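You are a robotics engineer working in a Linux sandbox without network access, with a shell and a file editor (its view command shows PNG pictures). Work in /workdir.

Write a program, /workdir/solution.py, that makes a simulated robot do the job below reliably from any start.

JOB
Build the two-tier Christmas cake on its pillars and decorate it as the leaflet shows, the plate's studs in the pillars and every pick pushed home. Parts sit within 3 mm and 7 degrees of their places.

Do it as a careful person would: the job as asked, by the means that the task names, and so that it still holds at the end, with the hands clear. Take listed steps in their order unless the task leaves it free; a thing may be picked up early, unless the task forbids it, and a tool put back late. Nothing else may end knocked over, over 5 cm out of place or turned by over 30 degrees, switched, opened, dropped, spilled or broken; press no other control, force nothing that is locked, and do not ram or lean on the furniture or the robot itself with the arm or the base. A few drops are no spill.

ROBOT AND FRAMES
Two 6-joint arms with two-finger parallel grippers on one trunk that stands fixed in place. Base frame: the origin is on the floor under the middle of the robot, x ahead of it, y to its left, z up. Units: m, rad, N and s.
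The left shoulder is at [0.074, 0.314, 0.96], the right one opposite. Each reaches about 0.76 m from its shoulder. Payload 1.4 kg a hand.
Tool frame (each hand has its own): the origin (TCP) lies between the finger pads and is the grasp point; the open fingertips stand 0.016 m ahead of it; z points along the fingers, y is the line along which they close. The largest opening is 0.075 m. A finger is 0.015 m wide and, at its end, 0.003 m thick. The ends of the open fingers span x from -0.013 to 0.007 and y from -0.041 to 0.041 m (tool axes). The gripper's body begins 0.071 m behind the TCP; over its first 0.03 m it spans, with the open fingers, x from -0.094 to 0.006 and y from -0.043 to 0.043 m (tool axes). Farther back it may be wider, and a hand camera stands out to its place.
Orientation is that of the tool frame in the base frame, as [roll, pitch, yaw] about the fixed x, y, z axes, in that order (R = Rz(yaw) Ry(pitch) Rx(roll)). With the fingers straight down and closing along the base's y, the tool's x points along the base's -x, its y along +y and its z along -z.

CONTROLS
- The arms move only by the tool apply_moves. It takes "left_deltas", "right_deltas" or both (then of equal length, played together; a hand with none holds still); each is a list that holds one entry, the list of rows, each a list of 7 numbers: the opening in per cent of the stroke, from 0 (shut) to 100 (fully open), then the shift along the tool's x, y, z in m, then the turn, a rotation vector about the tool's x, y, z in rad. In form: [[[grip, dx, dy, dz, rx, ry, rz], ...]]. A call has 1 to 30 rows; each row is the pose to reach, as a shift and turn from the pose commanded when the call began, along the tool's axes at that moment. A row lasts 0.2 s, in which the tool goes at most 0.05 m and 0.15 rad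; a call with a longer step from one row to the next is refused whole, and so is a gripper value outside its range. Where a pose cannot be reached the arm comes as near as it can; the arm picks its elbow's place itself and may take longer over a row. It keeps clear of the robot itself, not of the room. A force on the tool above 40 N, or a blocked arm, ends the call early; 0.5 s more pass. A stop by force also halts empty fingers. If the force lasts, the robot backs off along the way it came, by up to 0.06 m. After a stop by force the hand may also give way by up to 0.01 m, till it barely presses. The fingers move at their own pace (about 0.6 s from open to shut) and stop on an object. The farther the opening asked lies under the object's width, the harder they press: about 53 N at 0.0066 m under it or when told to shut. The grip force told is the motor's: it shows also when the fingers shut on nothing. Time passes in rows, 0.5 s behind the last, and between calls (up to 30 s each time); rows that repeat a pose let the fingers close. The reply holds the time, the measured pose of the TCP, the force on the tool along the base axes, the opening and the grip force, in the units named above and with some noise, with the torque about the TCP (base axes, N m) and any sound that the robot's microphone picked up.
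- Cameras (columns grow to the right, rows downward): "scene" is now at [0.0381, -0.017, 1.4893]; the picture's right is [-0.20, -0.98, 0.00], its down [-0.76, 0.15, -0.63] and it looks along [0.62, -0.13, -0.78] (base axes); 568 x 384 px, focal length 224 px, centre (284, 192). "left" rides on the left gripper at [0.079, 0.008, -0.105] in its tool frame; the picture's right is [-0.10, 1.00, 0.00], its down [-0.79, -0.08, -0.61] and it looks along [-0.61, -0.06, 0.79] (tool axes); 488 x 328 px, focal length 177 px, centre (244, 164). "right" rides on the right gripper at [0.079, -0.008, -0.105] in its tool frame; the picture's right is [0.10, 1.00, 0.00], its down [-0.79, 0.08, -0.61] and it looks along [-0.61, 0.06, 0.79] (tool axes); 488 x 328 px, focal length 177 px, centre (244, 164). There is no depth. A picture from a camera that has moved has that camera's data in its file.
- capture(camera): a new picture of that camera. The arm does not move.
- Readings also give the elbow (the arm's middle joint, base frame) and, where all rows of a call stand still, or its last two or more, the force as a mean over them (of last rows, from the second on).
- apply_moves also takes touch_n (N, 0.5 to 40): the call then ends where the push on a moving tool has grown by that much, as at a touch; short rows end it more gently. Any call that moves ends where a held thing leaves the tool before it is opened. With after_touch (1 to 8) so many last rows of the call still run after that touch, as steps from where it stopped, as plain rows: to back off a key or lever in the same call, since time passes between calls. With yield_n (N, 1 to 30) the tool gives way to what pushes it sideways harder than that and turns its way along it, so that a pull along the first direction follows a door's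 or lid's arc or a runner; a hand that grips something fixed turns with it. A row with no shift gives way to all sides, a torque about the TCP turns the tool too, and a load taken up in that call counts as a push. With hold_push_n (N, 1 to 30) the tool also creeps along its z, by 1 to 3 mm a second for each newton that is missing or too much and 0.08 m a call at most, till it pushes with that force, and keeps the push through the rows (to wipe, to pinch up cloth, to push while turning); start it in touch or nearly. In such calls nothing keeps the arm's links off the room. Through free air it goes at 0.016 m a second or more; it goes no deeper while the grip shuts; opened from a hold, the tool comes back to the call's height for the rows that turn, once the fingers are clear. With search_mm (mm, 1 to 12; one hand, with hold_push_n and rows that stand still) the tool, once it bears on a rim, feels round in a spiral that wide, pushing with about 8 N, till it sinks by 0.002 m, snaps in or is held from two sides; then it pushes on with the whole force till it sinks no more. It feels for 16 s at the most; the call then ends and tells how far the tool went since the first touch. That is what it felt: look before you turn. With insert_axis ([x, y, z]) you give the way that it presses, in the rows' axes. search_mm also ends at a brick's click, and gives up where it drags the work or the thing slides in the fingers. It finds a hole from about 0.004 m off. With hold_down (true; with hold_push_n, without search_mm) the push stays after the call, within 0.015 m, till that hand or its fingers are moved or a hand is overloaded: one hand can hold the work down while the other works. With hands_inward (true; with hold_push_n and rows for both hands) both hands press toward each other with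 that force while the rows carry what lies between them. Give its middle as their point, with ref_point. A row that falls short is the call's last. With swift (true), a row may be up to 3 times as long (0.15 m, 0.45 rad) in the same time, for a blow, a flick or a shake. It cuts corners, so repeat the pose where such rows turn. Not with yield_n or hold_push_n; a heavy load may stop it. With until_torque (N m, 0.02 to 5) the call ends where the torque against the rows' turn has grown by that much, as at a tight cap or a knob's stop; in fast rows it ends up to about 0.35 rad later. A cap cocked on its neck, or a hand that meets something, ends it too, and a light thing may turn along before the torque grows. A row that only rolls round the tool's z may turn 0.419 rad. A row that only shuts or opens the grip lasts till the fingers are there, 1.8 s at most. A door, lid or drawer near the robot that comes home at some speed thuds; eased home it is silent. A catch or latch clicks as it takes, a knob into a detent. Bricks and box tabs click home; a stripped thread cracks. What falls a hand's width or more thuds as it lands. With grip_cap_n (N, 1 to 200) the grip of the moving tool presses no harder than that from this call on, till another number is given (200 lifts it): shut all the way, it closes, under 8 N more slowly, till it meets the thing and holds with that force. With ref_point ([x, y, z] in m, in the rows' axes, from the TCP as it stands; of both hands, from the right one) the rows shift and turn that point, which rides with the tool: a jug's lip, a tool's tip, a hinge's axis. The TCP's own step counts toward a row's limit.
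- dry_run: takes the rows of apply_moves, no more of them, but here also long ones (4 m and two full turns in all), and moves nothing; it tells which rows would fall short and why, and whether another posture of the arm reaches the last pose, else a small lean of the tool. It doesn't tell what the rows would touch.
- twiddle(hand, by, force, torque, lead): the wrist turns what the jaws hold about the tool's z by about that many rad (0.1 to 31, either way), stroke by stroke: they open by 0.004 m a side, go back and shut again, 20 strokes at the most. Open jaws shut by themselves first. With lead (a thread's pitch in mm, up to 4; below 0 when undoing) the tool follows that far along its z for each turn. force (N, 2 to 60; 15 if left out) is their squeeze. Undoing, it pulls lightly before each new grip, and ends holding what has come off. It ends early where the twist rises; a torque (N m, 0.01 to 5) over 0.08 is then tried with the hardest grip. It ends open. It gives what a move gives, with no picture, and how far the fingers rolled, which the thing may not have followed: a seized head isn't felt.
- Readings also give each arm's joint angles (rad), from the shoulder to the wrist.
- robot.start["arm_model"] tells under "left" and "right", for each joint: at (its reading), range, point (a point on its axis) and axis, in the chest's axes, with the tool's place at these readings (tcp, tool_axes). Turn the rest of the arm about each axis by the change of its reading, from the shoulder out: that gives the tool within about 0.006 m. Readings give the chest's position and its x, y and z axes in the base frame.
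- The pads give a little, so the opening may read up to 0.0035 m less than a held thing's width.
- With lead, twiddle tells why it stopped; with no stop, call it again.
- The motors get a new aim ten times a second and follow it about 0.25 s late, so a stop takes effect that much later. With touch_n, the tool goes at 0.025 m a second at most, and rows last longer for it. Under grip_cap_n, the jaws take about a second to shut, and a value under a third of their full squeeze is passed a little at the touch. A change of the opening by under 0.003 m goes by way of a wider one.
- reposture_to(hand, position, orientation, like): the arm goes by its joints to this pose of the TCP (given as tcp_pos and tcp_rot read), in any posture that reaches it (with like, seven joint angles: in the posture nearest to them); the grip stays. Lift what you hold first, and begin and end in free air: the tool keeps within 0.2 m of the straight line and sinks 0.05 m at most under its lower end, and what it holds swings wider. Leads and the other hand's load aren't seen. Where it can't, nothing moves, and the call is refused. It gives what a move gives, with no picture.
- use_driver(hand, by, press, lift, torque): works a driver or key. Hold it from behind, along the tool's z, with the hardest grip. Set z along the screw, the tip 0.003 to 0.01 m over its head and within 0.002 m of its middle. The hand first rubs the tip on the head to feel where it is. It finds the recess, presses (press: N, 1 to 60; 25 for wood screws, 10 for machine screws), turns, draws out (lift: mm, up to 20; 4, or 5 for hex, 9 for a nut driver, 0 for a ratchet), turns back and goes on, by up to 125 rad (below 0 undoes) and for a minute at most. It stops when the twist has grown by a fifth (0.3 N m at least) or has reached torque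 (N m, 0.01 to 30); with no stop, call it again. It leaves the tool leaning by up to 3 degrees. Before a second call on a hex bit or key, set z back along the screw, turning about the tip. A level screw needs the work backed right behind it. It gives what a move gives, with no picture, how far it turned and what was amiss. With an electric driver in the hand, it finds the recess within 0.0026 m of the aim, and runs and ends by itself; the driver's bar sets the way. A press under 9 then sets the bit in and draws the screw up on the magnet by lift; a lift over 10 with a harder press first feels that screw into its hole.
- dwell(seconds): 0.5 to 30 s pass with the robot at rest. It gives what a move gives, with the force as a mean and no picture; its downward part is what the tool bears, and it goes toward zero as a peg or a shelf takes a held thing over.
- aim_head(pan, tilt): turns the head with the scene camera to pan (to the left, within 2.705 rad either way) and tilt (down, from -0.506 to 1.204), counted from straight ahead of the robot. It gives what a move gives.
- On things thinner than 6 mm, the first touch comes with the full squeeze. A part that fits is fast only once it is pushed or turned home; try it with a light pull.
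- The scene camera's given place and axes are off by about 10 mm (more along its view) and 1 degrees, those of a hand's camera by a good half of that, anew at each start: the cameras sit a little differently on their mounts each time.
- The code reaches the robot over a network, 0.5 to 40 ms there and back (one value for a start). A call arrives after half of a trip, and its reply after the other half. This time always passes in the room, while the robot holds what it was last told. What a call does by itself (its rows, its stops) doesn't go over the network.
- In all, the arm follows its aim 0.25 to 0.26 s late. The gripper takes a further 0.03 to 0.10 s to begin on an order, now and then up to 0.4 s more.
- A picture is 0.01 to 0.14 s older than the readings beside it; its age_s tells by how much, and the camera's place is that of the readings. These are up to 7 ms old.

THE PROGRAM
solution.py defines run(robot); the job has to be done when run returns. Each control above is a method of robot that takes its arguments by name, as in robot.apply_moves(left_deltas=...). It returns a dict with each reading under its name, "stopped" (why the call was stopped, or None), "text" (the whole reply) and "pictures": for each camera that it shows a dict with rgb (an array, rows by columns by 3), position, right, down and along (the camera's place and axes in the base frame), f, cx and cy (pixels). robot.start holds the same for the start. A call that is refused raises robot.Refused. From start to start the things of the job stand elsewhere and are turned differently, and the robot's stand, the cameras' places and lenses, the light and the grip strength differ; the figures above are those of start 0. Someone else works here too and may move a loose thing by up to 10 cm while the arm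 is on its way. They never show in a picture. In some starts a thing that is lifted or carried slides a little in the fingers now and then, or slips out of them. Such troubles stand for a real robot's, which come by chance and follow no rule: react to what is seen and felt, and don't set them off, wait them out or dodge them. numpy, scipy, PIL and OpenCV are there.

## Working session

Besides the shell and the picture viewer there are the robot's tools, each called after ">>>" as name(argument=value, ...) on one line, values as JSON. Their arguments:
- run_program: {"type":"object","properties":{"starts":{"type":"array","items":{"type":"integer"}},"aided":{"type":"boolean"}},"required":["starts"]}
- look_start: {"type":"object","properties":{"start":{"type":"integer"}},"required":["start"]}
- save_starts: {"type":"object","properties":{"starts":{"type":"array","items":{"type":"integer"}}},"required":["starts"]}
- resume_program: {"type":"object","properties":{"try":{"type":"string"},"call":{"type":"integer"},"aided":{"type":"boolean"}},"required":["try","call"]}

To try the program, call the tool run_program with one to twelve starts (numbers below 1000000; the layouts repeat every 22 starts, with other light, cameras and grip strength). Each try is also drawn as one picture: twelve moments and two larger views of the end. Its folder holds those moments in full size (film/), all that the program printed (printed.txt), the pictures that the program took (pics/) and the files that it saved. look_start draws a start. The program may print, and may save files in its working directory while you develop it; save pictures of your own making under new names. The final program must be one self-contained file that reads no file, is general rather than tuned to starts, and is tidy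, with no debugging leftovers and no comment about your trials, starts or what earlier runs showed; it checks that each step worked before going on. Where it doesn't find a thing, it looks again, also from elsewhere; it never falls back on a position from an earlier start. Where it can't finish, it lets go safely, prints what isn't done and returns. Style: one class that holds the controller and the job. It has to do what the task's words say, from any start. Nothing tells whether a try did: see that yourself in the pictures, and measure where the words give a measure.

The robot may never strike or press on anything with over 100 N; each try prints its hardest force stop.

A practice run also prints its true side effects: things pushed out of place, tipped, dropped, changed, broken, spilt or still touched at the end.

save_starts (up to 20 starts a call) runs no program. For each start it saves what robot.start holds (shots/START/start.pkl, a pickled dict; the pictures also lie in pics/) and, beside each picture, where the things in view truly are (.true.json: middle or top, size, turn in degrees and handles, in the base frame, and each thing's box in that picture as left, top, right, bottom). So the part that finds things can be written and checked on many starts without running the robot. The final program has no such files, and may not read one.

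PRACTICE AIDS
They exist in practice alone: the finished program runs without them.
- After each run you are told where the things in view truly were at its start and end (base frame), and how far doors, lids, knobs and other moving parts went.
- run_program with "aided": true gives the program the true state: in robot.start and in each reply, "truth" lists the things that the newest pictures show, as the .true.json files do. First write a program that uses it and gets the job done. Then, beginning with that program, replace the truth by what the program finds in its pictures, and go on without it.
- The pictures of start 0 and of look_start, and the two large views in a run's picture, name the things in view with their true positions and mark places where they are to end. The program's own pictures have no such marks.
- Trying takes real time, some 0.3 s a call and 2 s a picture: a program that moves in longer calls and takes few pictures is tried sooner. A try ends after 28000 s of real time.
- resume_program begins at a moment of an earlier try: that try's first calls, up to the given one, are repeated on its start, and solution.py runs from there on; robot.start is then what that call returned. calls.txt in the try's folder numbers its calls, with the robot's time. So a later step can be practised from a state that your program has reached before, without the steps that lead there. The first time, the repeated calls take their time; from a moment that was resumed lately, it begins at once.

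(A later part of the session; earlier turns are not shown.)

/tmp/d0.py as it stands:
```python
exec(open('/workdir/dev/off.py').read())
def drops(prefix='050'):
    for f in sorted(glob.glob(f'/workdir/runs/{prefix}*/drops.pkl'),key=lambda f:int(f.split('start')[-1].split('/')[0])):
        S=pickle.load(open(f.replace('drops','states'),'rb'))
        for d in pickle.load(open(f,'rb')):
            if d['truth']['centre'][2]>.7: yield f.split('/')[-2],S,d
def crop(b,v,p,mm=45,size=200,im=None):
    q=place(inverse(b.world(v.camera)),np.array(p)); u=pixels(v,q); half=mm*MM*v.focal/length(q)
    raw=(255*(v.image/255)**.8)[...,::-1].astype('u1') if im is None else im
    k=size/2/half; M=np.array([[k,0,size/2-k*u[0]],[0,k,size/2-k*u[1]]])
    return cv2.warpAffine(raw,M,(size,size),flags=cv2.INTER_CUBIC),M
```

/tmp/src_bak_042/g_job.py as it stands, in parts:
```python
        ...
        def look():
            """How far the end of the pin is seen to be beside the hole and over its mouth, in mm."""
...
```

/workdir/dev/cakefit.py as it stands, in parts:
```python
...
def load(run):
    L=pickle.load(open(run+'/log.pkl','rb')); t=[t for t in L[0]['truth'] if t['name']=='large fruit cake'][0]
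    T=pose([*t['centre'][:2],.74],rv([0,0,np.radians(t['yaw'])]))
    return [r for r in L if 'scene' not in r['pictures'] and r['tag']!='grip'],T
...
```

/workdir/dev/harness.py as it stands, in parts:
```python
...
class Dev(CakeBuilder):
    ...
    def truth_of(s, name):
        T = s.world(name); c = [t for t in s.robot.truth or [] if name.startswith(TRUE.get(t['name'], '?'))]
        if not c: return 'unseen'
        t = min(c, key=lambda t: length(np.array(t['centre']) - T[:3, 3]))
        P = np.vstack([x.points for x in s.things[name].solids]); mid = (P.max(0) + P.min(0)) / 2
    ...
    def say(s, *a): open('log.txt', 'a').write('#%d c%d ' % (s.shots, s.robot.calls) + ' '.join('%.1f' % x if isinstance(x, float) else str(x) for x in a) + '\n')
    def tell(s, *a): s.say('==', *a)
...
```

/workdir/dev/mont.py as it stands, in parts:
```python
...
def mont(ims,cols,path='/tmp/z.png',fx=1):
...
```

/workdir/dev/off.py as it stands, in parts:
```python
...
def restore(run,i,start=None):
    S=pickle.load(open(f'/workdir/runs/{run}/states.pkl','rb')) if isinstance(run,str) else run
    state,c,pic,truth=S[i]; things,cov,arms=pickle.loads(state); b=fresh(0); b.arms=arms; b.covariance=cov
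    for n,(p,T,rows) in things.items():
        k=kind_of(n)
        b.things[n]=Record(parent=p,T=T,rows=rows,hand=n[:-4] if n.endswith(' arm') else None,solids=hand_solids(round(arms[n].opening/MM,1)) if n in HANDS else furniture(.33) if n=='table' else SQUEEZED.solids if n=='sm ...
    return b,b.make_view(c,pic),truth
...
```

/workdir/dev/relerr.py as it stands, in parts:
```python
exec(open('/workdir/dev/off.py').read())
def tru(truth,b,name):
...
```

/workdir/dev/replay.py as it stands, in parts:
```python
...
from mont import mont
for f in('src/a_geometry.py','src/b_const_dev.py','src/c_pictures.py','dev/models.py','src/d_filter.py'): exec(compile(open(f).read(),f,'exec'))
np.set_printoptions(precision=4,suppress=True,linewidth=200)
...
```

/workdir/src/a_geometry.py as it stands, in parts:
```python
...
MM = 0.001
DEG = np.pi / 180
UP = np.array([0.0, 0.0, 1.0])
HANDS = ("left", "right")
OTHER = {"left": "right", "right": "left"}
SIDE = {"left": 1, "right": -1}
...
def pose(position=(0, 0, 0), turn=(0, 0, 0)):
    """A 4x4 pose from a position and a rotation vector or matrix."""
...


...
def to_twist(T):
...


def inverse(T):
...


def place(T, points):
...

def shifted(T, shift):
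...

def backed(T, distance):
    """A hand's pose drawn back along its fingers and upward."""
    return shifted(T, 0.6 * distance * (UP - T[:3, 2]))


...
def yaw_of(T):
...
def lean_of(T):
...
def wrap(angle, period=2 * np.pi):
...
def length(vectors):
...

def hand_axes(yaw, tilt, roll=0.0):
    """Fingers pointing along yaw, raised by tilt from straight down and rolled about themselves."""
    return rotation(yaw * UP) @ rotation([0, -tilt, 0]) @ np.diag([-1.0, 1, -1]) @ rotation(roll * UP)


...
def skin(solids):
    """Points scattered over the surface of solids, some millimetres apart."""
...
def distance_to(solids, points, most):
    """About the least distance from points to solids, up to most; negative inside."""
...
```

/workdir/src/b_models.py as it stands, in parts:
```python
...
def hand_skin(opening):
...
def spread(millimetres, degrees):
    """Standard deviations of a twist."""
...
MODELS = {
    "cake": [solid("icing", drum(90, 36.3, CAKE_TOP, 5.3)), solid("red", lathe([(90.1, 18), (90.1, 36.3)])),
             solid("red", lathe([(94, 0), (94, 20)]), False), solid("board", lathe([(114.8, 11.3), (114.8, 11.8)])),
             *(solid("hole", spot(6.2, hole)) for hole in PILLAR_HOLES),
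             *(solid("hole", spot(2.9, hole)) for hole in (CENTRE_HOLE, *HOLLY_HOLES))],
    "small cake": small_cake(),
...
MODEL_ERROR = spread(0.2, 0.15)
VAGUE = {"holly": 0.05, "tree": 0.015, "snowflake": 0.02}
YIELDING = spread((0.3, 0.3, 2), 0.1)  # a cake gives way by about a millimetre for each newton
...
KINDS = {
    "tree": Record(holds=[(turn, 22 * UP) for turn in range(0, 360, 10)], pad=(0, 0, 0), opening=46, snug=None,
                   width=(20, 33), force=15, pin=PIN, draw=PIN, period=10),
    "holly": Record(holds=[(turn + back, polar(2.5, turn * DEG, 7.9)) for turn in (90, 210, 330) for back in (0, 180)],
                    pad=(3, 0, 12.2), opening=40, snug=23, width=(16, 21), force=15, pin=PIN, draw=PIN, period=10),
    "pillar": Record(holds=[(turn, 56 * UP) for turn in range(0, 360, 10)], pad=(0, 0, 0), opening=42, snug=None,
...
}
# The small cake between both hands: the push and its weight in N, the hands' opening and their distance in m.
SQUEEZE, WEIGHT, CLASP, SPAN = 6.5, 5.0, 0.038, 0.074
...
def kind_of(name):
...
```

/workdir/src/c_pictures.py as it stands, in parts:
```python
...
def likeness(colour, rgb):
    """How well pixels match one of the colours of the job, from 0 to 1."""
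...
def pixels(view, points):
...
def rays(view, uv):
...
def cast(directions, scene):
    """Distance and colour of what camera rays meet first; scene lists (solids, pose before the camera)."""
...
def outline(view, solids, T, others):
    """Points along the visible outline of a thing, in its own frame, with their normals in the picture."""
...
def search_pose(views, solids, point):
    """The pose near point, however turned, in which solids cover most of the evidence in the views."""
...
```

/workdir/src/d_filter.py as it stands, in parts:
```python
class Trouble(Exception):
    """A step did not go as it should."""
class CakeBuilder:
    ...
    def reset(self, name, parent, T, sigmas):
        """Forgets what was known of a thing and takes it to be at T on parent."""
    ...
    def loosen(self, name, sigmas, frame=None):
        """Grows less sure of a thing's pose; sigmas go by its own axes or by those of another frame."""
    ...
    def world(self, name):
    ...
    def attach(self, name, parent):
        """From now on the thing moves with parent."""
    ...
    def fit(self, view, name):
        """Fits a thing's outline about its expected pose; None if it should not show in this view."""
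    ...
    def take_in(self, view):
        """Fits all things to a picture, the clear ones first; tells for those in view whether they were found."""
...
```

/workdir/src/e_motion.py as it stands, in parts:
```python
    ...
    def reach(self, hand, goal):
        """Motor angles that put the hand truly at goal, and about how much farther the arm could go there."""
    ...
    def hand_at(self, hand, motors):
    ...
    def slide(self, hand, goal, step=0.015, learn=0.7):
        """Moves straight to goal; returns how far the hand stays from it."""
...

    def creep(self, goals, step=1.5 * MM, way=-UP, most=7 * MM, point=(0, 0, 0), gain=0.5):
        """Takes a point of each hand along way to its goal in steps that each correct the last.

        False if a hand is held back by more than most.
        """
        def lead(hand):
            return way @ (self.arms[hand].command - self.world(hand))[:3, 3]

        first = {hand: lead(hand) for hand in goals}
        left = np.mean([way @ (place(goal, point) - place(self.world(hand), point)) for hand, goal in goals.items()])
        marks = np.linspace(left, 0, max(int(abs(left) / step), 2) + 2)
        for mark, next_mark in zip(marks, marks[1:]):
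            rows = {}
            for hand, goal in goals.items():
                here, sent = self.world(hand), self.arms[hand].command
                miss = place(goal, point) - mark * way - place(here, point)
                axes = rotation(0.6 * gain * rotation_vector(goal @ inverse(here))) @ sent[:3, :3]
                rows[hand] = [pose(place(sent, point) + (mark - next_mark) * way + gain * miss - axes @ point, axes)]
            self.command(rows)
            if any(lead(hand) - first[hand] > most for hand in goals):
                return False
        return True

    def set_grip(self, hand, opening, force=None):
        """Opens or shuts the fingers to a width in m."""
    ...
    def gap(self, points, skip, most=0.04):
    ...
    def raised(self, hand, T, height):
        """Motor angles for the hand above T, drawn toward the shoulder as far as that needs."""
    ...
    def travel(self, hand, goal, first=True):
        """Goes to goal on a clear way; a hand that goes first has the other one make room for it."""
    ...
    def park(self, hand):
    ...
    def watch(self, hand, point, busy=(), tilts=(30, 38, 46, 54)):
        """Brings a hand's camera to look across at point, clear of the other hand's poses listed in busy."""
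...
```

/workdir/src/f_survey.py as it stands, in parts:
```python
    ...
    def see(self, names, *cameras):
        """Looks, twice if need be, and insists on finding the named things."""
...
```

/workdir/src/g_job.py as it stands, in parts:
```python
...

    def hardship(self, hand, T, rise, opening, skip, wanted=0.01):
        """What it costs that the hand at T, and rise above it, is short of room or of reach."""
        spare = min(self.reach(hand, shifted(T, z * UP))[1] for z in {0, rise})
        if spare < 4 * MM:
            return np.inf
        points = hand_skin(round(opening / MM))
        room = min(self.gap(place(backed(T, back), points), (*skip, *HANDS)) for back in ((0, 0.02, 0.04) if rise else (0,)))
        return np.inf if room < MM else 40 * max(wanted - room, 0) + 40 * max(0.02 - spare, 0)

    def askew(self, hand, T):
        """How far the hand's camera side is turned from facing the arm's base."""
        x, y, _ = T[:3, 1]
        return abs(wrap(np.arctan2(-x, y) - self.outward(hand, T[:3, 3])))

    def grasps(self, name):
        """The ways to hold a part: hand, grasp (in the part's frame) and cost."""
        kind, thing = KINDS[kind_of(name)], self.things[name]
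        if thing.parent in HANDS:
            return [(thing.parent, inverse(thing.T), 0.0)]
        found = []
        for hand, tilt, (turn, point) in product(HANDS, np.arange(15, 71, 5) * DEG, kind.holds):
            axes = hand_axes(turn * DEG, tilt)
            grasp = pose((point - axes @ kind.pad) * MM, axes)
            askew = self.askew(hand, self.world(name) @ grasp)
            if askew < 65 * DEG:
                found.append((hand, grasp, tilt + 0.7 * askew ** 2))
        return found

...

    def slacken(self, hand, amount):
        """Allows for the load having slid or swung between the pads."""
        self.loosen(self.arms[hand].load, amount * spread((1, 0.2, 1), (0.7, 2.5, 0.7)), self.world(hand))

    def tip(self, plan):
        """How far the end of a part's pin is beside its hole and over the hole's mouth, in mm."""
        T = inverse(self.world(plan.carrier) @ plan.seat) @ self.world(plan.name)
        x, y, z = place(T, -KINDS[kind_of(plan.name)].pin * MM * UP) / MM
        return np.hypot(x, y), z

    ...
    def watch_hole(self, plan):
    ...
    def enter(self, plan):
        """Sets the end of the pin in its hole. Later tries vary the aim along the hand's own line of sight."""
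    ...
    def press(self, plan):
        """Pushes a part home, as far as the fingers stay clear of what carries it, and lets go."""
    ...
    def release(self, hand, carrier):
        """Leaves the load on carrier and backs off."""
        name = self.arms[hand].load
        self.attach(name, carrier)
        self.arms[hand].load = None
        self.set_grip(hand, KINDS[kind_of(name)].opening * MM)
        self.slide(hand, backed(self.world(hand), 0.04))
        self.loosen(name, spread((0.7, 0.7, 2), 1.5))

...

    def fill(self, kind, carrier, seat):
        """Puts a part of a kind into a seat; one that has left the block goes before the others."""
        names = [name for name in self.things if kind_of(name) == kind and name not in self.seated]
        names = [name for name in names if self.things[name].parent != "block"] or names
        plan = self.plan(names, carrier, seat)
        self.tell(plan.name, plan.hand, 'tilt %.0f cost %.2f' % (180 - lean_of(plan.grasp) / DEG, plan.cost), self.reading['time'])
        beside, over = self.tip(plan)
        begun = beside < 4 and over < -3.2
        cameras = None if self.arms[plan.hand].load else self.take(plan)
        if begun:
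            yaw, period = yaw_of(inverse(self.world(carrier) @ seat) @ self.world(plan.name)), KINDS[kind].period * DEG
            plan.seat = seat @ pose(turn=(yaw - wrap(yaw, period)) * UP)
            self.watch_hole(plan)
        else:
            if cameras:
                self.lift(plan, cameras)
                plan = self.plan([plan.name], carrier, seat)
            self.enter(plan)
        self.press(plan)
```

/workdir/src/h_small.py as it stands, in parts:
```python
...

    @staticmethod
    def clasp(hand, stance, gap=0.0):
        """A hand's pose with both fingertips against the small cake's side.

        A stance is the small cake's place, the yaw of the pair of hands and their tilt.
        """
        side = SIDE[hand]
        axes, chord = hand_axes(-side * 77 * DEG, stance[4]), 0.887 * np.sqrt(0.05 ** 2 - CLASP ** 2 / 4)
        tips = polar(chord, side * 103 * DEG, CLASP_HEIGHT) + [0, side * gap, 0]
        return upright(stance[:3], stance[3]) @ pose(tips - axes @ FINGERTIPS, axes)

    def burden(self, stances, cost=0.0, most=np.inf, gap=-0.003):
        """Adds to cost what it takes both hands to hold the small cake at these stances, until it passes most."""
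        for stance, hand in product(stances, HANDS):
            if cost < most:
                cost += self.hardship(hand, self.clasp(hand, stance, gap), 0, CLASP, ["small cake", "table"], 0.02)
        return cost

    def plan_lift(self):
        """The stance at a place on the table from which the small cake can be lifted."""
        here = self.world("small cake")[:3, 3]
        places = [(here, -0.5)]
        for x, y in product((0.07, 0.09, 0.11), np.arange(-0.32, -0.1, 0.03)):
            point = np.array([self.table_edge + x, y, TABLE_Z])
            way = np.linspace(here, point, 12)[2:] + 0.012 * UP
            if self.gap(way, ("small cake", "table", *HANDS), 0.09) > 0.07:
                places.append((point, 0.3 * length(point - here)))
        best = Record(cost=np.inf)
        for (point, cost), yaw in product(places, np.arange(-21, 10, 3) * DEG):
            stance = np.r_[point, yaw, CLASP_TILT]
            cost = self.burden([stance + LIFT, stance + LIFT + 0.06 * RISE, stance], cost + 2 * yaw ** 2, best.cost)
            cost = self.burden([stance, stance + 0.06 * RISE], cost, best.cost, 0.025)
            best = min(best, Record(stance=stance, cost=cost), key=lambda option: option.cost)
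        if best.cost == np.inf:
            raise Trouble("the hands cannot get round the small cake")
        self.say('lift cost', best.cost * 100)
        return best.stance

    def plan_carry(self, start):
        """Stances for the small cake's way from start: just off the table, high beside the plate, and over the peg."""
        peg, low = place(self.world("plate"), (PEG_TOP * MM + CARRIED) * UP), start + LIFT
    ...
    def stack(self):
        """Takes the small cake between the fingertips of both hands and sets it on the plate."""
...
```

```bash
cd /workdir && mv src/i_order.py src/j_order.py && cat > src/i_rescue.py <<'E'

    # ------------------------------------------------------------ parts that have fallen

    def weigh(self, view, name):
        """Adds to a view how much each pixel speaks for each solid of a part, unless another thing accounts for it."""
        view.from_world = inverse(self.world(view.camera))
        scene = [(thing.solids, view.from_world @ self.world(other)) for other, thing in self.things.items() if other != name]
        height, width = view.image.shape[:2]
        view.depth, shown = (column.reshape(height, width)
                             for column in cast(rays(view, np.mgrid[:width, :height].T.reshape(-1, 2)), scene))
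        evidence = {}
        for colour in {body.colour for body in self.things[name].solids}:
            alike = WHITES if colour in WHITES else (colour,)
            known = cv2.dilate(np.isin(shown, alike).astype("u1"), np.ones((5, 5)))
            evidence[colour] = likeness(alike[0], view.image) * (1 - 0.65 * known) - 0.35
        view.evidence = np.stack([np.zeros((height, width)), *(evidence[body.colour] for body in self.things[name].solids)])
        return view

    def strays(self, view):
        """Where over the table a weighed view shows patches of its part's main colour."""
        count, labels, sizes, centres = cv2.connectedComponentsWithStats((view.evidence[-1] > 0.05).astype("u1"))
        points = []
        for label in range(1, count):
            depth = np.median(view.depth[labels == label]) - 0.012
            if np.isfinite(depth) and 30 < sizes[label, -1] * (depth / MM / view.focal) ** 2 < 4000:
                points.append(place(inverse(view.from_world), depth * rays(view, centres[[label]])[0]))
        return [point for point in points if self.table_edge - 0.02 < point[0] < 0.78 and abs(point[1]) < 0.6]
E
python3 - <<'E'
p='/workdir/src/b_models.py'; s=open(p).read()
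s=s.replace('''VAGUE = {''','''WHITES = ("white", "icing", "board", "pin")
VAGUE = {''')
open(p,'w').write(s)
E
cat > /tmp/d2.py <<'E'
exec(open('/tmp/d0.py').read())
ims=[]; out=[]
for run,S,d in drops():
    n=d['name']
    if not n.startswith(sys.argv[1]): continue
    p=np.array(d['truth']['centre']); views=[]; msg='%s %s t%d'%(run[9:],n,d['truth']['tilt']); t0=time.time()
    for i in d['states']:
        b,v,t=restore(S,i); b.table_edge=.35; b.take_in(v); b.weigh(v,n); c=b.strays(v); views.append((b,v))
        e=sorted(c,key=lambda q:length(q-p)); msg+=' | %d:%s'%(len(c),'%.0f'%(length(e[0]-p)*1e3) if e else '-')
        if len(views)<=2 and e and length(e[0]-p)<.05: point=e[0]
    t1=time.time(); T=search_pose([v for b,v in views[1:]],MODELS[kind_of(n)],point)
    b,v=views[1]; b.reset(n,None,T,spread(2,6)); r=b.fit(v,n); 
    msg+=' lean %.0f sup %s  %.1fs %.1fs'%(lean_of(T)/DEG,'%.2f'%r.support if r else None,t1-t0,time.time()-t1); print(msg)
    out.append((run,d,T))
    for b,v in views[1:]:
        im,M=crop(b,v,place(T,skin(MODELS[kind_of(n)]).mean(0)),85 if 'pil' in n else 45,150)
        l=outline(v,MODELS[kind_of(n)],v.from_world@T,[])
        for u in pixels(v,place(v.from_world@T,l.points))@M[:,:2].T+M[:,2]: cv2.circle(im,tuple(np.round(u).astype(int)),1,(255,0,0),-1)
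        cv2.putText(im,'%s %d'%(run[9:],d['truth']['tilt']),(2,14),0,.45,(0,255,255),1); ims.append(im)
pickle.dump(out,open('/tmp/found_%s.pkl'%sys.argv[1],'wb'))
mont(ims[:60],10)
E
(python3 /tmp/d2.py tree > /tmp/o1.txt; cp /tmp/z.png /tmp/z_tree.png; python3 /tmp/d2.py pillar > /tmp/o3.txt; cp /tmp/z.png /tmp/z_pillar.png) & sleep 1; python3 /tmp/d2.py holly > /tmp/o2.txt; cp /tmp/z.png /tmp/z_holly.png; wait; cat /tmp/o1.txt /tmp/o2.txt /tmp/o3.txt
```

```text
1 tree t102 | 2:6 | 1:19 | 1:12 lean 105 sup 0.98  4.0s 2.4s
2 tree t102 | 1:29 | 2:32 | 3:47 lean 109 sup 0.93  4.6s 1.5s
3 tree t102 | 1:5 | 2:7 | 1:17 lean 103 sup 0.94  3.0s 2.6s
4 tree t102 | 1:15 | 2:12 | 1:22 lean 104 sup 1.00  4.4s 1.5s
5 tree t102 | 1:5 | 2:10 | 1:12 lean 105 sup 0.90  2.7s 2.5s
6 tree t102 | 1:6 | 4:5 | 2:24 lean 103 sup 0.93  2.7s 2.1s
8 tree t102 | 1:4 | 2:5 | 1:10 lean 104 sup 0.97  3.1s 2.2s
9 tree t102 | 1:13 | 2:16 | 1:16 lean 104 sup 0.94  3.2s 2.0s
12 tree t102 | 1:8 | 2:22 | 1:10 lean 76 sup 0.32  2.5s 1.6s
13 tree t102 | 1:7 | 2:11 | 2:22 lean 102 sup 0.98  3.9s 2.9s
1 holly 2 t180 | 3:10 | 4:8 | 1:28 lean 174 sup 0.68  5.1s 2.3s
1 holly 3 t129 | 2:151 | 3:132 | 3:9 lean 177 sup 0.76  3.9s 2.8s
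1 holly 1 t136 | 3:27 | 4:19 | 3:18 lean 133 sup 0.70  3.5s 2.1s
2 holly 2 t180 | 2:24 | 3:27 | 2:37 lean 176 sup 0.67  3.5s 2.7s
3 holly 3 t117 | 2:10 | 2:6 | 2:156 lean 114 sup 0.66  2.6s 2.6s
3 holly 1 t136 | 4:11 | 5:7 | 3:21 lean 133 sup 0.71  3.0s 2.5s
3 holly 2 t180 | 5:12 | 5:16 | 4:10 lean 176 sup 0.71  4.7s 2.7s
4 holly 2 t59 | 2:197 | 3:9 | 4:14 lean 62 sup 0.78  2.9s 2.9s
4 holly 1 t117 | 2:166 | 4:9 | 5:32 lean 119 sup 0.69  4.6s 2.3s
4 holly 3 t180 | 1:212 | 2:14 | 6:31 lean 176 sup 0.66  4.1s 3.0s
5 holly 1 t59 | 1:220 | 8:8 | 2:9 lean 66 sup 0.75  2.0s 2.7s
5 holly 2 t107 | 1:228 | 5:8 | 2:16 lean 107 sup 0.76  2.7s 2.1s
5 holly 3 t180 | 2:7 | 3:7 | 3:34 lean 178 sup 0.60  1.3s 2.6s
6 holly 1 t180 | 1:152 | 3:10 | 2:153 lean 177 sup 0.70  2.7s 2.4s
6 holly 2 t180 | 2:94 | 4:9 | 4:28 lean 172 sup 0.71  2.8s 2.5s
6 holly 3 t136 | 3:6 | 6:12 | 3:40 lean 138 sup 0.66  3.7s 3.0s
8 holly 2 t107 | 2:6 | 3:6 | 3:28 lean 106 sup 0.77  3.8s 2.9s
8 holly 1 t180 | 3:11 | 4:9 | 2:33 lean 175 sup 0.72  2.0s 2.2s
8 holly 3 t180 | 4:11 | 2:13 | 1:20 lean 178 sup 0.75  2.6s 2.2s
9 holly 1 t180 | 2:20 | 3:22 | 1:116 lean 166 sup 0.57  2.4s 2.8s
9 holly 2 t107 | 4:6 | 1:11 | 3:21 lean 103 sup 0.70  2.3s 2.1s
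9 holly 3 t172 | 4:30 | 3:37 | 1:102 lean 136 sup 0.23  2.3s 1.8s
12 holly 3 t136 | 3:10 | 3:10 | 3:12 lean 134 sup 0.74  1.5s 1.9s
12 holly 1 t180 | 5:8 | 3:12 | 4:24 lean 177 sup 0.69  1.8s 2.1s
12 holly 2 t180 | 4:19 | 5:17 | 4:12 lean 178 sup 0.63  1.7s 1.9s
13 holly 2 t136 | 2:14 | 3:11 | 1:103 lean 130 sup 0.65  1.8s 2.0s
13 holly 1 t136 | 2:150 | 4:10 | 3:150 lean 135 sup 0.73  1.9s 1.9s
13 holly 3 t180 | 4:9 | 6:11 | 5:18 lean 178 sup 0.60  2.6s 2.3s
1 pillar 1 t89 | 14:11 | 13:32 | 14:22 lean 90 sup 0.96  4.7s 4.7s
2 pillar 1 t89 | 23:21 | 45:65 | 8:172 lean 41 sup 0.32  2.7s 5.0s
5 pillar 2 t96 | 21:14 | 5:18 | 9:176 lean 84 sup 0.94  1.6s 5.0s
6 pillar 2 t89 | 11:123 | 6:122 | 7:129 lean 65 sup None  4.8s 3.8s
8 pillar 1 t89 | 34:159 | 10:134 | 14:110 lean 131 sup None  3.4s 3.5s
13 pillar 3 t106 | 25:23 | 14:56 | 12:21 lean 105 sup 1.00  3.0s 3.9s
```

```bash
cd /workdir && python3 -c "
import cv2,numpy as np
a=cv2.imread('/tmp/z_tree.png'); b=cv2.imread('/tmp/z_pillar.png'); print(a.shape,b.shape)
cv2.imwrite('/tmp/z.png',np.vstack([a,b]))"
```

```text
(300, 1500, 3) (300, 1500, 3)
```

View /tmp/z.png

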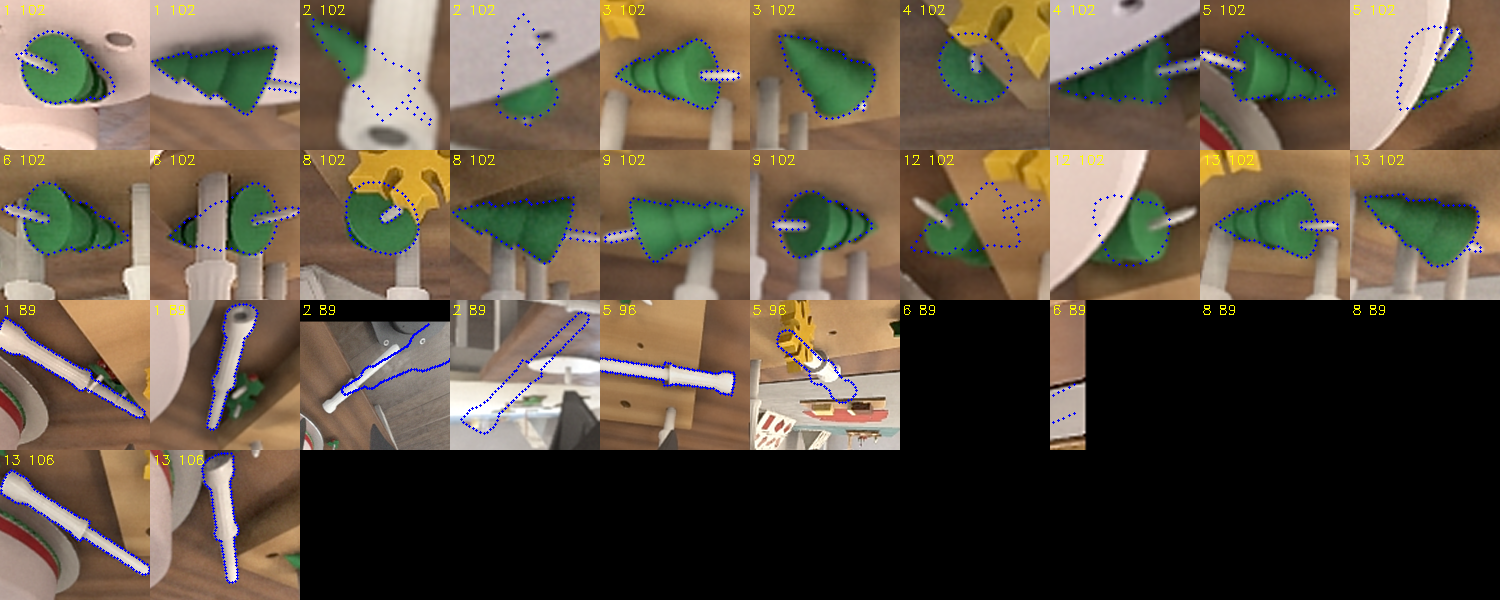

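```bash
cd /workdir && cat > /tmp/s1.py <<'E'
exec(open('/workdir/dev/off.py').read())
import re
for f in sorted(glob.glob('/workdir/runs/051*')+glob.glob('/workdir/runs/043*')):
    S=pickle.load(open(f+'/states.pkl','rb')); o=[]; cur=None
    for st in S:
        things,cov,arms=pickle.loads(st[0])
        ld=[(h,a.load) for h,a in arms.items() if a.load]
        if not ld: cur=None; continue
        h,n=ld[0]; T=things[n][1]
        if cur is None or cur['n']!=n: cur=dict(n=n,T=[],w=[]); o.append(cur)
        if not cur['w'] or abs(cur['w'][-1]-arms[h].opening*1e3)>.35: cur['w'].append(arms[h].opening*1e3)
        cur['T'].append(T)
    s=f[-11:].replace('_start',' ')
    for c in o:
        T=c['T']; k=min(len(T)-1,7 if c['n'][0]=='h' else 5); d=to_twist(inverse(T[1 if len(T)>1 else 0])@T[k])
        s+=' %s%s(%.0f,%.0f°)'%(c['n'][:2],'/'.join('%.1f'%w for w in c['w']) if c['n'][0]=='t' else '',length(d[:3])*1e3,length(d[3:5])/DEG)
    print(s)
E
python3 /tmp/s1.py; head -8 runs/051_start29/log.txt | cut -c1-200
```

```text
043 23 tr28.1/27.7(1,0°) ho(0,1°) ho(1,2°) ho(0,1°) pi(0,0°) pi(0,1°) pi(1,0°) pl(0,0°)
043 25 tr25.9(1,0°) ho(2,1°) ho(2,2°) ho(0,3°) pi(0,0°) pi(0,0°) pi(1,1°) pl(0,0°)
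043 26 tr27.8/27.3(1,1°) ho(1,2°) ho(0,1°) ho(0,3°) pi(1,0°) pi(0,1°) pi(0,0°) pl(0,0°) sn(1,1°)
043 29 tr28.3/27.2(1,1°) ho(0,1°) ho(0,0°)
043 31 tr26.3(1,1°) ho(2,1°) ho(1,3°) ho(0,2°) pi(0,1°) pi(1,2°) pi(0,0°) pl(0,0°)
043 32 tr26.6(0,1°) ho(2,2°) ho(2,2°) ho(0,1°) pi(1,0°) pi(0,1°) pi(2,4°) pl(0,0°)
043 33 tr27.2(0,0°)
043 35 tr26.0(0,0°) ho(0,2°) ho(1,1°) ho(2,2°) pi(1,1°) pi(0,0°) pi(0,0°) pl(0,0°)
043 37 tr27.8/27.0(1,1°) ho(1,1°) ho(0,0°) ho(1,2°) pi(1,1°) pi(0,0°) pi(0,0°) pl(0,0°)
043 38 tr28.9(1,0°) ho(1,1°) ho(0,1°) ho(1,3°) pi(0,0°) pi(0,0°) pi(1,0°) pl(0,0°)
043 40 tr25.9(0,0°)
043 42 tr26.0(0,0°) ho(2,2°) ho(1,1°) ho(0,0°) pi(1,1°) pi(0,2°) pi(0,0°) pi(0,0°) pl(3,2°) sn(2,3°)
051 29 tr27.6(0,0°) ho(0,1°) ho(2,1°) ho(0,1°) pi(0,1°) pi(1,1°) pi(1,2°) pl(0,0°)
051 33 tr24.8(1,2°) ho(1,1°) ho(0,1°) ho(1,1°) pi(0,0°) pi(0,0°) pi(0,0°) pl(0,0°) sn(1,0°)
051 40 tr26.6(0,0°) ho(2,1°) ho(1,1°) ho(0,1°) pi(0,1°) pi(1,0°) pi(0,1°) pl(0,0°) sn(1,3°)
051 44 tr27.0/26.6(1,0°) ho(0,2°) ho(1,2°) ho(1,4°) pi(1,1°) pi(1,2°) pi(1,3°) pl(0,0°) sn(0,6°)
051 46 tr25.5(0,1°) ho(0,0°) ho(2,2°) ho(1,1°) pi(0,2°) pi(0,0°) pi(1,1°) pl(0,0°) sn(3,4°)
051 47 tr26.0/24.8(2,1°) ho(3,1°) ho(2,2°) ho(1,4°)
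051 48 tr28.6(0,0°) ho(1,1°) ho(0,0°) ho(0,1°) ho(1,3°) pi(0,1°) pi(0,3°) pi(0,1°) pl(0,0°) sn(1,1°)
051 51 tr28.1(0,1°) ho(1,1°) ho(1,0°) ho(0,3°) pi(0,1°) pi(1,0°) pi(1,1°) pl(0,0°) sn(1,5°)
051 54 tr27.7(0,0°) ho(2,1°) ho(3,3°) ho(1,1°) pi(0,1°) pi(2,5°) pi(0,0°) pl(0,0°) sn(1,0°)
051 58 tr29.0(1,1°) ho(0,1°) ho(1,1°) ho(1,1°) pi(1,1°) pi(1,1°) pi(0,0°) pl(0,0°)
051 60 tr27.6(1,1°) ho(0,1°) ho(1,1°) ho(0,4°) pi(0,1°) pi(0,1°) pi(0,0°) pl(0,0°) sn(5,1°)
051 64 tr27.7(1,0°) ho(2,1°) ho(1,1°) ho(1,0°) pi(1,1°) pi(2,2°) pi(0,0°) pl(0,1°) sn(2,2°)
#3 c9 checkpoint tree
#3 c9 == tree left tilt 30 cost 0.96 35.9
#7 c24 at grasp [0.6 1.1 -0.1 -0.6 0.4 -0.6]
#9 c28 in hand 27.6 [-0.0 -2.5 -0.4 0.3 -0.3 -1.2] true [0.514, 0.283, 0.823] tilt 1 yaw -90.0 | est 0.5078 0.2834 0.8239 lean 0.6 yaw -91
c30 == STOPPED stopped in row 8 (left hand): the held thing left the tool; the commanded pose is now the measured one
#9 c30 == TROUBLE the robot was stopped: stopped in row 8 (left hand): the held thing left the tool; the commanded pose is now the measured one 74.4
#9 c30 checkpoint trouble30
#9 c31 == LOST tree true [0.468, 0.22, 0.789] tilt 104 yaw -71.0 | est 0.4933 0.2103 0.8809 lean 1.3 yaw -101
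```

```bash
cd /workdir && cat > /tmp/d3.py <<'E'
exec(open('/tmp/d0.py').read())
def pinches(b,name):
    k=kind_of(name); W=b.world(name); found=[]
    body=[x for x in MODELS[k] if x.points[:,2].max()>1e-4]
    for tilt,deep in product(np.arange(80,281,10)*DEG,(11,14)):
        def grasp(turn):
            axes=hand_axes(turn*DEG,tilt); return pose((-13*UP-axes@(1.5,0,deep))*MM,axes)
        if min(distance_to(body,place(grasp(t),hand_skin(4)),.01) for t in (0,30,60,90))<2.5*MM: continue
        for hand,turn in product(HANDS,range(0,360,15)):
            T=W@grasp(turn); a=b.askew(hand,T)
            if T[2,2]<-.1 and a<115*DEG:
                spare=min(b.reach(hand,shifted(T,z*UP))[1] for z in (0,.04))
                if spare<4*MM: continue
                room=min(b.gap(place(T@pose((0,0,-back)),hand_skin(20)),(name,*HANDS)) for back in (0,.02,.04))
                if room>MM: found.append((40*max(.01-room,0)+40*max(.02-spare,0)+.3*a*a+.1*(deep-11)+.3*T[2,1]**2,hand[0],round(180-tilt/DEG),deep,round(room*1e3),round(spare*1e3),round(a/DEG),round(180-lean_of(T)/DEG),round(np.arcsin(T[2,1])/DEG)))
    return sorted(found)
for kind in sys.argv[1:]:
  for run,d,T in pickle.load(open('/tmp/found_%s.pkl'%kind,'rb')):
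    b,v,t=restore(run,d['states'][1]); n=d['name']; b.reset(n,None,T,spread(1,1)); t0=time.time(); f=pinches(b,n)
    print(run[9:],n,d['truth']['tilt'],d['truth']['centre'],'pin yaw %.0f'%(np.arctan2(-T[1,2],-T[0,2])/DEG),len(f),'%.2f %s'%(f[0][0],f[0][1:]) if f else '','%.0fs'%(time.time()-t0),flush=True)
E
python3 /tmp/d3.py tree pillar > /tmp/o1.txt & python3 /tmp/d3.py holly > /tmp/o2.txt; wait; cat /tmp/o1.txt /tmp/o2.txt
```

```text
1 tree 102 [0.589, -0.043, 0.84] pin yaw 144 215 0.00 ('l', 0, 11, 13, 69, 2, 75, -4) 20s
2 tree 102 [0.716, 0.111, 0.753] pin yaw 39 0  0s
3 tree 102 [0.538, 0.219, 0.789] pin yaw 91 86 0.68 ('l', 30, 11, 10, 26, 85, 47, 10) 10s
4 tree 102 [0.652, 0.129, 0.753] pin yaw 154 4 0.43 ('l', 50, 11, 1, 40, 18, 34, 25) 9s
5 tree 102 [0.543, 0.085, 0.753] pin yaw -144 66 0.19 ('r', 40, 11, 7, 46, 5, 42, -28) 18s
6 tree 102 [0.614, 0.144, 0.788] pin yaw -169 33 0.27 ('l', 30, 11, 5, 100, 27, 47, 6) 11s
8 tree 102 [0.603, 0.173, 0.789] pin yaw 142 40 0.26 ('l', 30, 11, 5, 105, 25, 46, -6) 6s
9 tree 102 [0.611, 0.2, 0.789] pin yaw -87 2 1.07 ('l', -80, 14, 1, 91, 44, 65, 62) 6s
12 tree 102 [0.608, 0.131, 0.752] pin yaw 83 0  3s
13 tree 102 [0.553, 0.262, 0.789] pin yaw 110 79 0.63 ('l', 50, 11, 8, 78, 74, 34, 21) 7s
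1 pillar 1 89 [0.564, 0.129, 0.751] pin yaw 35 0  2s
2 pillar 1 89 [0.361, -0.052, 0.751] pin yaw 21 10 0.70 ('l', -100, 11, 30, 22, 86, 43, -12) 3s
5 pillar 2 96 [0.515, 0.316, 0.787] pin yaw -80 35 0.62 ('l', -90, 11, 13, 66, 81, 12, 11) 7s
6 pillar 2 89 [0.605, 0.033, 0.838] pin yaw 167 34 0.02 ('l', 60, 11, 26, 58, 12, 57, 10) 1s
8 pillar 1 89 [0.705, 0.093, 0.751] pin yaw 161 226 0.06 ('l', 50, 11, 10, 31, 25, 5, 5) 8s
13 pillar 3 106 [0.583, 0.163, 0.77] pin yaw 54 12 0.39 ('l', -100, 11, 10, 54, 65, 28, -12) 3s
1 holly 2 180 [0.465, 0.247, 0.793] pin yaw 134 300 0.00 ('l', 0, 11, 15, 54, 4, 6, -3) 17s
1 holly 3 129 [0.59, 0.166, 0.759] pin yaw -5 307 0.00 ('l', -10, 11, 18, 59, 6, 7, 0) 13s
1 holly 1 136 [0.553, 0.147, 0.758] pin yaw -72 25 0.13 ('l', -70, 11, 10, 121, 29, 36, 23) 13s
2 holly 2 180 [0.484, 0.054, 0.757] pin yaw -59 163 0.00 ('r', -40, 11, 11, 111, 3, 40, 4) 16s
3 holly 3 117 [0.504, 0.007, 0.84] pin yaw 172 424 0.05 ('l', 40, 11, 11, 25, 22, 27, 11) 15s
3 holly 1 136 [0.479, 0.178, 0.794] pin yaw -149 371 0.02 ('r', 0, 11, 11, 47, 11, 47, -8) 15s
3 holly 2 180 [0.555, 0.099, 0.757] pin yaw 18 49 0.01 ('l', -20, 11, 11, 27, 8, 17, -2) 14s
4 holly 2 59 [0.471, 0.212, 0.788] pin yaw 72 0  3s
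4 holly 1 117 [0.503, 0.207, 0.794] pin yaw 122 209 0.16 ('l', 10, 11, 10, 66, 35, 52, -23) 8s
4 holly 3 180 [0.562, -0.018, 0.844] pin yaw -17 158 0.00 ('l', -40, 11, 20, 32, 4, 36, -1) 11s
5 holly 1 59 [0.444, 0.274, 0.784] pin yaw 65 1 1.04 ('l', -100, 14, 2, 40, 67, 14, -1) 3s
5 holly 2 107 [0.45, 0.285, 0.789] pin yaw 72 105 0.45 ('l', -60, 11, 10, 61, 70, 16, -9) 8s
5 holly 3 180 [0.392, -0.074, 0.757] pin yaw -161 392 0.00 ('r', -10, 11, 18, 85, 0, 12, -1) 17s
6 holly 1 180 [0.515, 0.269, 0.793] pin yaw -132 257 0.00 ('l', -10, 11, 15, 58, 7, 12, 2) 11s
6 holly 2 180 [0.537, 0.198, 0.793] pin yaw -41 119 0.01 ('l', -40, 11, 11, 116, 10, 33, 3) 9s
6 holly 3 136 [0.492, 0.006, 0.755] pin yaw 109 210 0.06 ('l', 0, 11, 13, 98, 17, 42, -18) 17s
8 holly 2 107 [0.434, 0.066, 0.753] pin yaw 179 129 0.10 ('l', 50, 11, 10, 115, 33, 24, -4) 9s
8 holly 1 180 [0.467, 0.223, 0.793] pin yaw 80 306 0.00 ('r', -70, 11, 13, 74, 3, 66, -3) 11s
8 holly 3 180 [0.597, -0.019, 0.844] pin yaw 14 110 0.00 ('r', -50, 11, 21, 56, 4, 48, 0) 7s
9 holly 1 180 [0.635, 0.084, 0.757] pin yaw -31 6 0.08 ('l', -60, 11, 8, 48, 5, 47, 3) 4s
9 holly 2 107 [0.43, -0.175, 0.753] pin yaw -151 103 0.05 ('r', 50, 11, 9, 87, 11, 28, 4) 8s
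9 holly 3 172 [0.629, 0.099, 0.758] pin yaw 73 0  5s
12 holly 3 136 [0.535, 0.115, 0.758] pin yaw -162 244 0.03 ('r', 0, 11, 16, 51, 15, 46, -9) 13s
12 holly 1 180 [0.443, 0.093, 0.757] pin yaw 85 320 0.00 ('l', 0, 11, 22, 41, 4, 3, -3) 16s
12 holly 2 180 [0.535, 0.152, 0.757] pin yaw -1 131 0.10 ('r', -50, 11, 9, 35, 23, 49, 1) 11s
13 holly 2 136 [0.473, 0.256, 0.791] pin yaw 168 271 0.00 ('l', 20, 11, 13, 98, 5, 30, -1) 9s
13 holly 1 136 [0.526, 0.112, 0.759] pin yaw 20 53 0.03 ('r', -90, 11, 10, 35, 19, 45, 2) 7s
13 holly 3 180 [0.465, 0.174, 0.757] pin yaw -161 240 0.00 ('r', -40, 11, 13, 38, 4, 41, -1) 12s
```

```bash
cd /workdir && cat > /tmp/q1.py <<'E'
exec(open('/workdir/dev/off.py').read())
np.set_printoptions(formatter={'float':lambda x:'%.3f'%x})
S=pickle.load(open('/workdir/runs/051_start47/states.pkl','rb'))
b,v,t=restore(S,100); print(b.arms['left'].joints,b.arms['left'].limits.T, b.reach('left',b.world('left'))[1], b.reach('left',backed(b.world('left'),.04))[1],b.world('left')[:3,3])
b,v,t=restore(S,72); n='holly 2'
for hand,grasp,cost in b.grasps(n):
    h=b.hardship(hand,b.world(n)@grasp,.035,.04,[n])
    if h<9: print(hand,'%.0f yaw %.0f cost %.2f hard %.2f'%(180-lean_of(grasp)/DEG,np.arctan2(grasp[1,2],grasp[0,2])/DEG,cost,h))
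E
python3 /tmp/q1.py; python3 dev/ins.py 051 holly | awk '{print $5}' | sort | uniq -c | tr '\n' ' '; grep -h "tilt .* cost" runs/051*/log.txt | awk '{print $(NF-1)}' | sort -n | tail -12 | tr '\n' ' '
```

```text
[0.667 1.247 0.381 1.246 1.599 -0.028] [[-2.583 -1.536 0.035 -1.536 0.035 -2.059]
 [3.019 2.059 3.054 1.536 3.107 2.059]] 0.0012679017890820932 -1.0 [0.482 -0.027 0.847]
left 15 yaw 90 cost 0.40 hard 0.27
left 15 yaw 30 cost 0.52 hard 0.27
left 20 yaw 90 cost 0.49 hard 0.27
left 20 yaw 30 cost 0.61 hard 0.28
left 25 yaw 90 cost 0.58 hard 0.28
left 25 yaw 30 cost 0.69 hard 0.28
left 30 yaw 90 cost 0.66 hard 0.29
left 30 yaw 30 cost 0.78 hard 0.29
left 35 yaw 90 cost 0.75 hard 0.29
left 35 yaw 30 cost 0.87 hard 0.29
left 40 yaw 90 cost 0.84 hard 0.29
left 40 yaw 30 cost 0.96 hard 0.30
left 45 yaw 90 cost 0.93 hard 0.30
left 45 yaw 30 cost 1.05 hard 0.30
left 50 yaw 90 cost 1.02 hard 0.29
left 50 yaw 30 cost 1.14 hard 0.30
left 55 yaw 90 cost 1.10 hard 0.29
left 55 yaw 30 cost 1.23 hard 0.29
left 60 yaw 90 cost 1.19 hard 0.29
left 60 yaw 30 cost 1.31 hard 0.29
left 65 yaw 90 cost 1.28 hard 0.28
left 65 yaw 30 cost 1.40 hard 0.28
left 70 yaw 90 cost 1.37 hard 0.59
right 50 yaw 150 cost 1.00 hard 0.86
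right 55 yaw 150 cost 1.08 hard 0.29
right 60 yaw 90 cost 1.33 hard 0.56
right 60 yaw 150 cost 1.17 hard 0.29
right 65 yaw 90 cost 1.42 hard 0.28
right 65 yaw 150 cost 1.26 hard 0.28
right 70 yaw 90 cost 1.51 hard 0.32
      5 l15       2 l20       3 l25       6 l30       3 l35       4 l40       5 l45       1 l50       2 r35       3 r40       2 r45       1 r55 1.39 1.39 1.42 1.43 1.44 1.44 1.47 1.48 1.48 1.49 1.51 1.57 
```

```bash
cd /workdir && python3 - <<'E'
def sub(p,a,b,cnt=1):
    s=open(p).read(); assert s.count(a)>=1,(p,a); open(p,'w').write(s.replace(a,b))
def block(p,a,b,new):
    s=open(p).read(); i=s.index(a); j=s.index(b,i) if b else len(s); open(p,'w').write(s[:i]+new+s[j:])

sub('src/a_geometry.py','''def backed(T, distance):
    """A hand's pose drawn back along its fingers and upward."""
    return shifted(T, 0.6 * distance * (UP - T[:3, 2]))
''','''def away_from(grasp):
    """The way out of a grasp in the hand's own axes: back along the fingers, and upward."""
    return 0.6 * (grasp[2, :3] - UP)
''')
sub('src/b_models.py','''holds=[(turn, 22 * UP) for turn in range(0, 360, 10)], pad=(0, 0, 0), opening=46, snug=None,
                   width=(20, 33)''','''holds=[(turn, 18.8 * UP) for turn in range(0, 360, 10)], pad=(2.5, 0, 11), opening=46, snug=None,
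                   width=(20, 30)''')
sub('src/b_models.py','''# The small cake between both hands:''','''# A fallen part is pinched by its pin, and the other hand then takes it properly.
PINCHES = {kind: Record(point=-13 * UP, opening=thick + 14, snug=thick + 10, width=(thick - 2.5, thick + 2), force=25, draw=20)
           for kind, thick in (("tree", 4), ("holly", 4), ("snowflake", 4), ("pillar", 12))}
# The small cake between both hands:''')

block('src/g_job.py','    def hardship(','    def askew(','''    def hardship(self, hand, poses, opening, skip, room=0.01, spare=0.035):
        """What it costs that a hand is short of the wanted room or spare reach at any of these poses."""
        reach = spare
        for T in poses:
            reach = min(reach, self.reach(hand, T)[1])
            if reach < 4 * MM:
                return np.inf
        gap = min(self.gap(place(T, hand_skin(round(opening / MM))), (*skip, *HANDS), room) for T in poses)
        return np.inf if gap < MM else 40 * (room - gap + spare - reach)

    def access(self, plan, T, rise):
        """The hardship of a plan's grasp on a part at T, with the way out of it and with the part raised, in mm."""
        poses = [T @ plan.grasp @ pose(back * plan.away) for back in (0, 0.02, 0.04)]
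        return self.hardship(plan.hand, [*poses, shifted(poses[0], rise * MM * UP)], plan.kind.opening * MM, [plan.name])

''')
block('src/g_job.py','    def grasps(','    def slacken(','''    @staticmethod
    def grasps(name, tilts):
        """The proper ways to hold a part, as poses of the hand in the part's frame."""
        kind = KINDS[kind_of(name)]
        for tilt, (turn, point) in product(tilts, kind.holds):
            axes = hand_axes(turn * DEG, tilt * DEG)
            yield pose((point - axes @ kind.pad) * MM, axes)

    def plan(self, names, carrier, seat):
        """The best part, hand, grasp and turn of the seat for filling a seat on carrier, or None."""
        kind, base, options, known = KINDS[kind_of(names[0])], self.world(carrier), [], {}
        seats = [seat @ pose(turn=spin * DEG * UP) for spin in range(0, 360, kind.period)]
        for name in names:
            thing, T = self.things[name], self.world(name)
            holds = [(thing.parent, inverse(thing.T), 0.0)] if thing.parent in HANDS else [
                (hand, grasp, np.pi - lean_of(grasp) + 0.7 * self.askew(hand, T @ grasp) ** 2)
                for hand, grasp in product(HANDS, self.grasps(name, range(15, 71, 5))) if self.askew(hand, T @ grasp) < 65 * DEG]
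            for (hand, grasp, cost), turned_seat in product(holds, seats):
                askew = self.askew(hand, base @ turned_seat @ grasp)
                if askew < 65 * DEG:
                    options.append(Record(name=name, hand=hand, kind=kind, grasp=grasp, away=away_from(grasp),
                                          carrier=carrier, seat=turned_seat, cost=cost + 0.7 * askew ** 2))

        def hardships(option):
            ends = [(self.world(option.name), kind.draw + 15), (base @ option.seat, kind.pin + 20)]
            if self.things[option.name].parent in HANDS:
                ends = [(shifted(base @ option.seat, 5 * MM * UP), kind.pin + 12)]
            for T, rise in ends:
                key = option.hand, (T @ option.grasp).round(4).tobytes()
                if key not in known:
                    known[key] = self.access(option, T, rise)
                yield known[key]

        return cheapest(options, hardships)

    def take(self, plan):
        """Shuts the fingers on a part, which may be in the other hand. A fiddly one is watched from the side, too."""
        name, hand, kind, other = plan.name, plan.hand, plan.kind, OTHER[plan.hand]
        handed = self.arms[other].load == name
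        cameras = (hand, other) if kind.snug or handed else (hand,)

        def goal(back):
            self.see([name], *cameras)
            return self.world(name) @ plan.grasp @ pose(back * plan.away)

        if not handed and self.world(name)[1, 3] * SIDE[hand] < 0:
            self.park(other)
        self.set_grip(hand, kind.opening * MM)
        grasp = self.world(name) @ plan.grasp
        self.travel(hand, grasp @ pose(0.07 * plan.away), not handed)
        if kind.snug and not handed:
            self.watch(other, self.world(name)[:3, 3], [grasp, grasp @ pose(0.07 * plan.away), shifted(grasp, 0.04 * UP)])
        self.slide(hand, goal(0.035))
        self.slide(hand, goal(0.015))
        if kind.snug:
            self.set_grip(hand, kind.snug * MM)
        grasp = goal(0)
        for _ in range(3):
            if not self.creep({hand: grasp}, 2.5 * MM, -grasp[:3, :3] @ plan.away / length(plan.away)):
                raise Trouble(f"the fingers do not get round the {name}")
            grasp = goal(0)
            self.say('at grasp', to_twist(inverse(grasp) @ self.world(hand)) * [1e3, 1e3, 1e3, 57, 57, 57])
            if length((grasp - self.world(hand))[:3, 3]) < 1.8 * MM:
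                break
        self.set_grip(hand, 0, kind.force)
        self.loosen(name, spread(1.5, 6) if lean_of(self.world(name)) > 20 * DEG else spread(0.7, (1.5, 1.5, 5)))
        if not kind.width[0] * MM < self.arms[hand].opening < kind.width[1] * MM:
            raise Trouble(f"the fingers have shut to {self.arms[hand].opening / MM:.0f} mm on the {name}")
        self.attach(name, hand)
        self.arms[hand].load, self.arms[other].load = name, None
        self.look(*cameras)
        return cameras

    def lift(self, plan, cameras):
        self.slide(plan.hand, shifted(self.world(plan.hand), (plan.kind.draw + 15) * MM * UP), 0.006)
        self.slacken(plan.hand, 1)
        self.see([plan.name], *cameras)
        self.say('in hand', self.arms[plan.hand].opening * 1e3, to_twist(plan.grasp @ self.things[plan.name].T) * [1e3, 1e3, 1e3, 57, 57, 57], self.truth_of(plan.name))

''')
s=open('src/g_job.py').read()
s=s.replace("-KINDS[kind_of(plan.name)].pin","-plan.kind.pin").replace("KINDS[kind_of(plan.name)].pin","plan.kind.pin")
s=s.replace("        self.slide(hand, backed(self.world(hand), 0.04))\n","        self.withdraw(hand, 0.04 * away_from(self.world(hand)))\n")
open('src/g_job.py','w').write(s)
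block('src/g_job.py','    def fill(',None,'''    def fill(self, kind, carrier, seat):
        """Puts a part of a kind into a seat; one that has left the block goes before the others."""
        def planned():
            names = [name for name in self.things if kind_of(name) == kind and name not in self.seated]
            names = [name for name in names if self.things[name].parent != "block"] or names
            found = self.plan(names, carrier, seat)
            if not found and kind in PINCHES and self.things[names[0]].parent in (None, *HANDS):
                self.regrasp(names[0])
                found = self.plan(names, carrier, seat)
            if not found:
                raise Trouble(f"no hand can take the {kind} to its place")
            return found

        plan = planned()
        self.tell(plan.name, plan.hand, 'tilt %.0f cost %.2f' % (180 - lean_of(plan.grasp) / DEG, plan.cost), self.reading['time'])
        beside, over = self.tip(plan)
        cameras = None if self.arms[plan.hand].load else self.take(plan)
        if beside < 4 and over < -3.2:
            yaw, period = yaw_of(inverse(self.world(carrier) @ seat) @ self.world(plan.name)), plan.kind.period * DEG
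            plan.seat = seat @ pose(turn=(yaw - wrap(yaw, period)) * UP)
            self.watch_hole(plan)
        else:
            if cameras:
                self.lift(plan, cameras)
                plan = planned()
            self.enter(plan)
        self.press(plan)
''')
sub('src/a_geometry.py','''def hand_axes(''','''def cheapest(options, extras):
    """The option that costs least once its extras are added, or None. Extras are reckoned only as far as needed."""
    best, least = None, np.inf
    for option in sorted(options, key=lambda option: option.cost):
        costs = extras(option)
        while option.cost < least:
            extra = next(costs, None)
            if extra is None:
                best, least = option, option.cost
            else:
                option.cost += extra
    return best


def hand_axes(''')
sub('src/h_small.py','''self.hardship(hand, self.clasp(hand, stance, gap), 0, CLASP, ["small cake", "table"], 0.02)''','''self.hardship(hand, [self.clasp(hand, stance, gap)], CLASP, ["small cake", "table"], 0.02, 0.02)''')
sub('src/e_motion.py','''    def creep(self''','''    def withdraw(self, hand, shift):
        """Moves by a shift along the hand's own axes, and toward the shoulder if it would end out of reach."""
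        joints = self.raised(hand, self.world(hand) @ pose(shift), 0)
        if joints is None:
            raise Trouble(f"the {hand} hand cannot draw back")
        self.slide(hand, self.hand_at(hand, joints))

    def creep(self''')
E
grep -n "backed\|grips(" src/*.py
```

```text
src/j_order.py:20:                self.slide(hand, shifted(here, 0.02 * UP) if arm.load else backed(here, 0.025))
```

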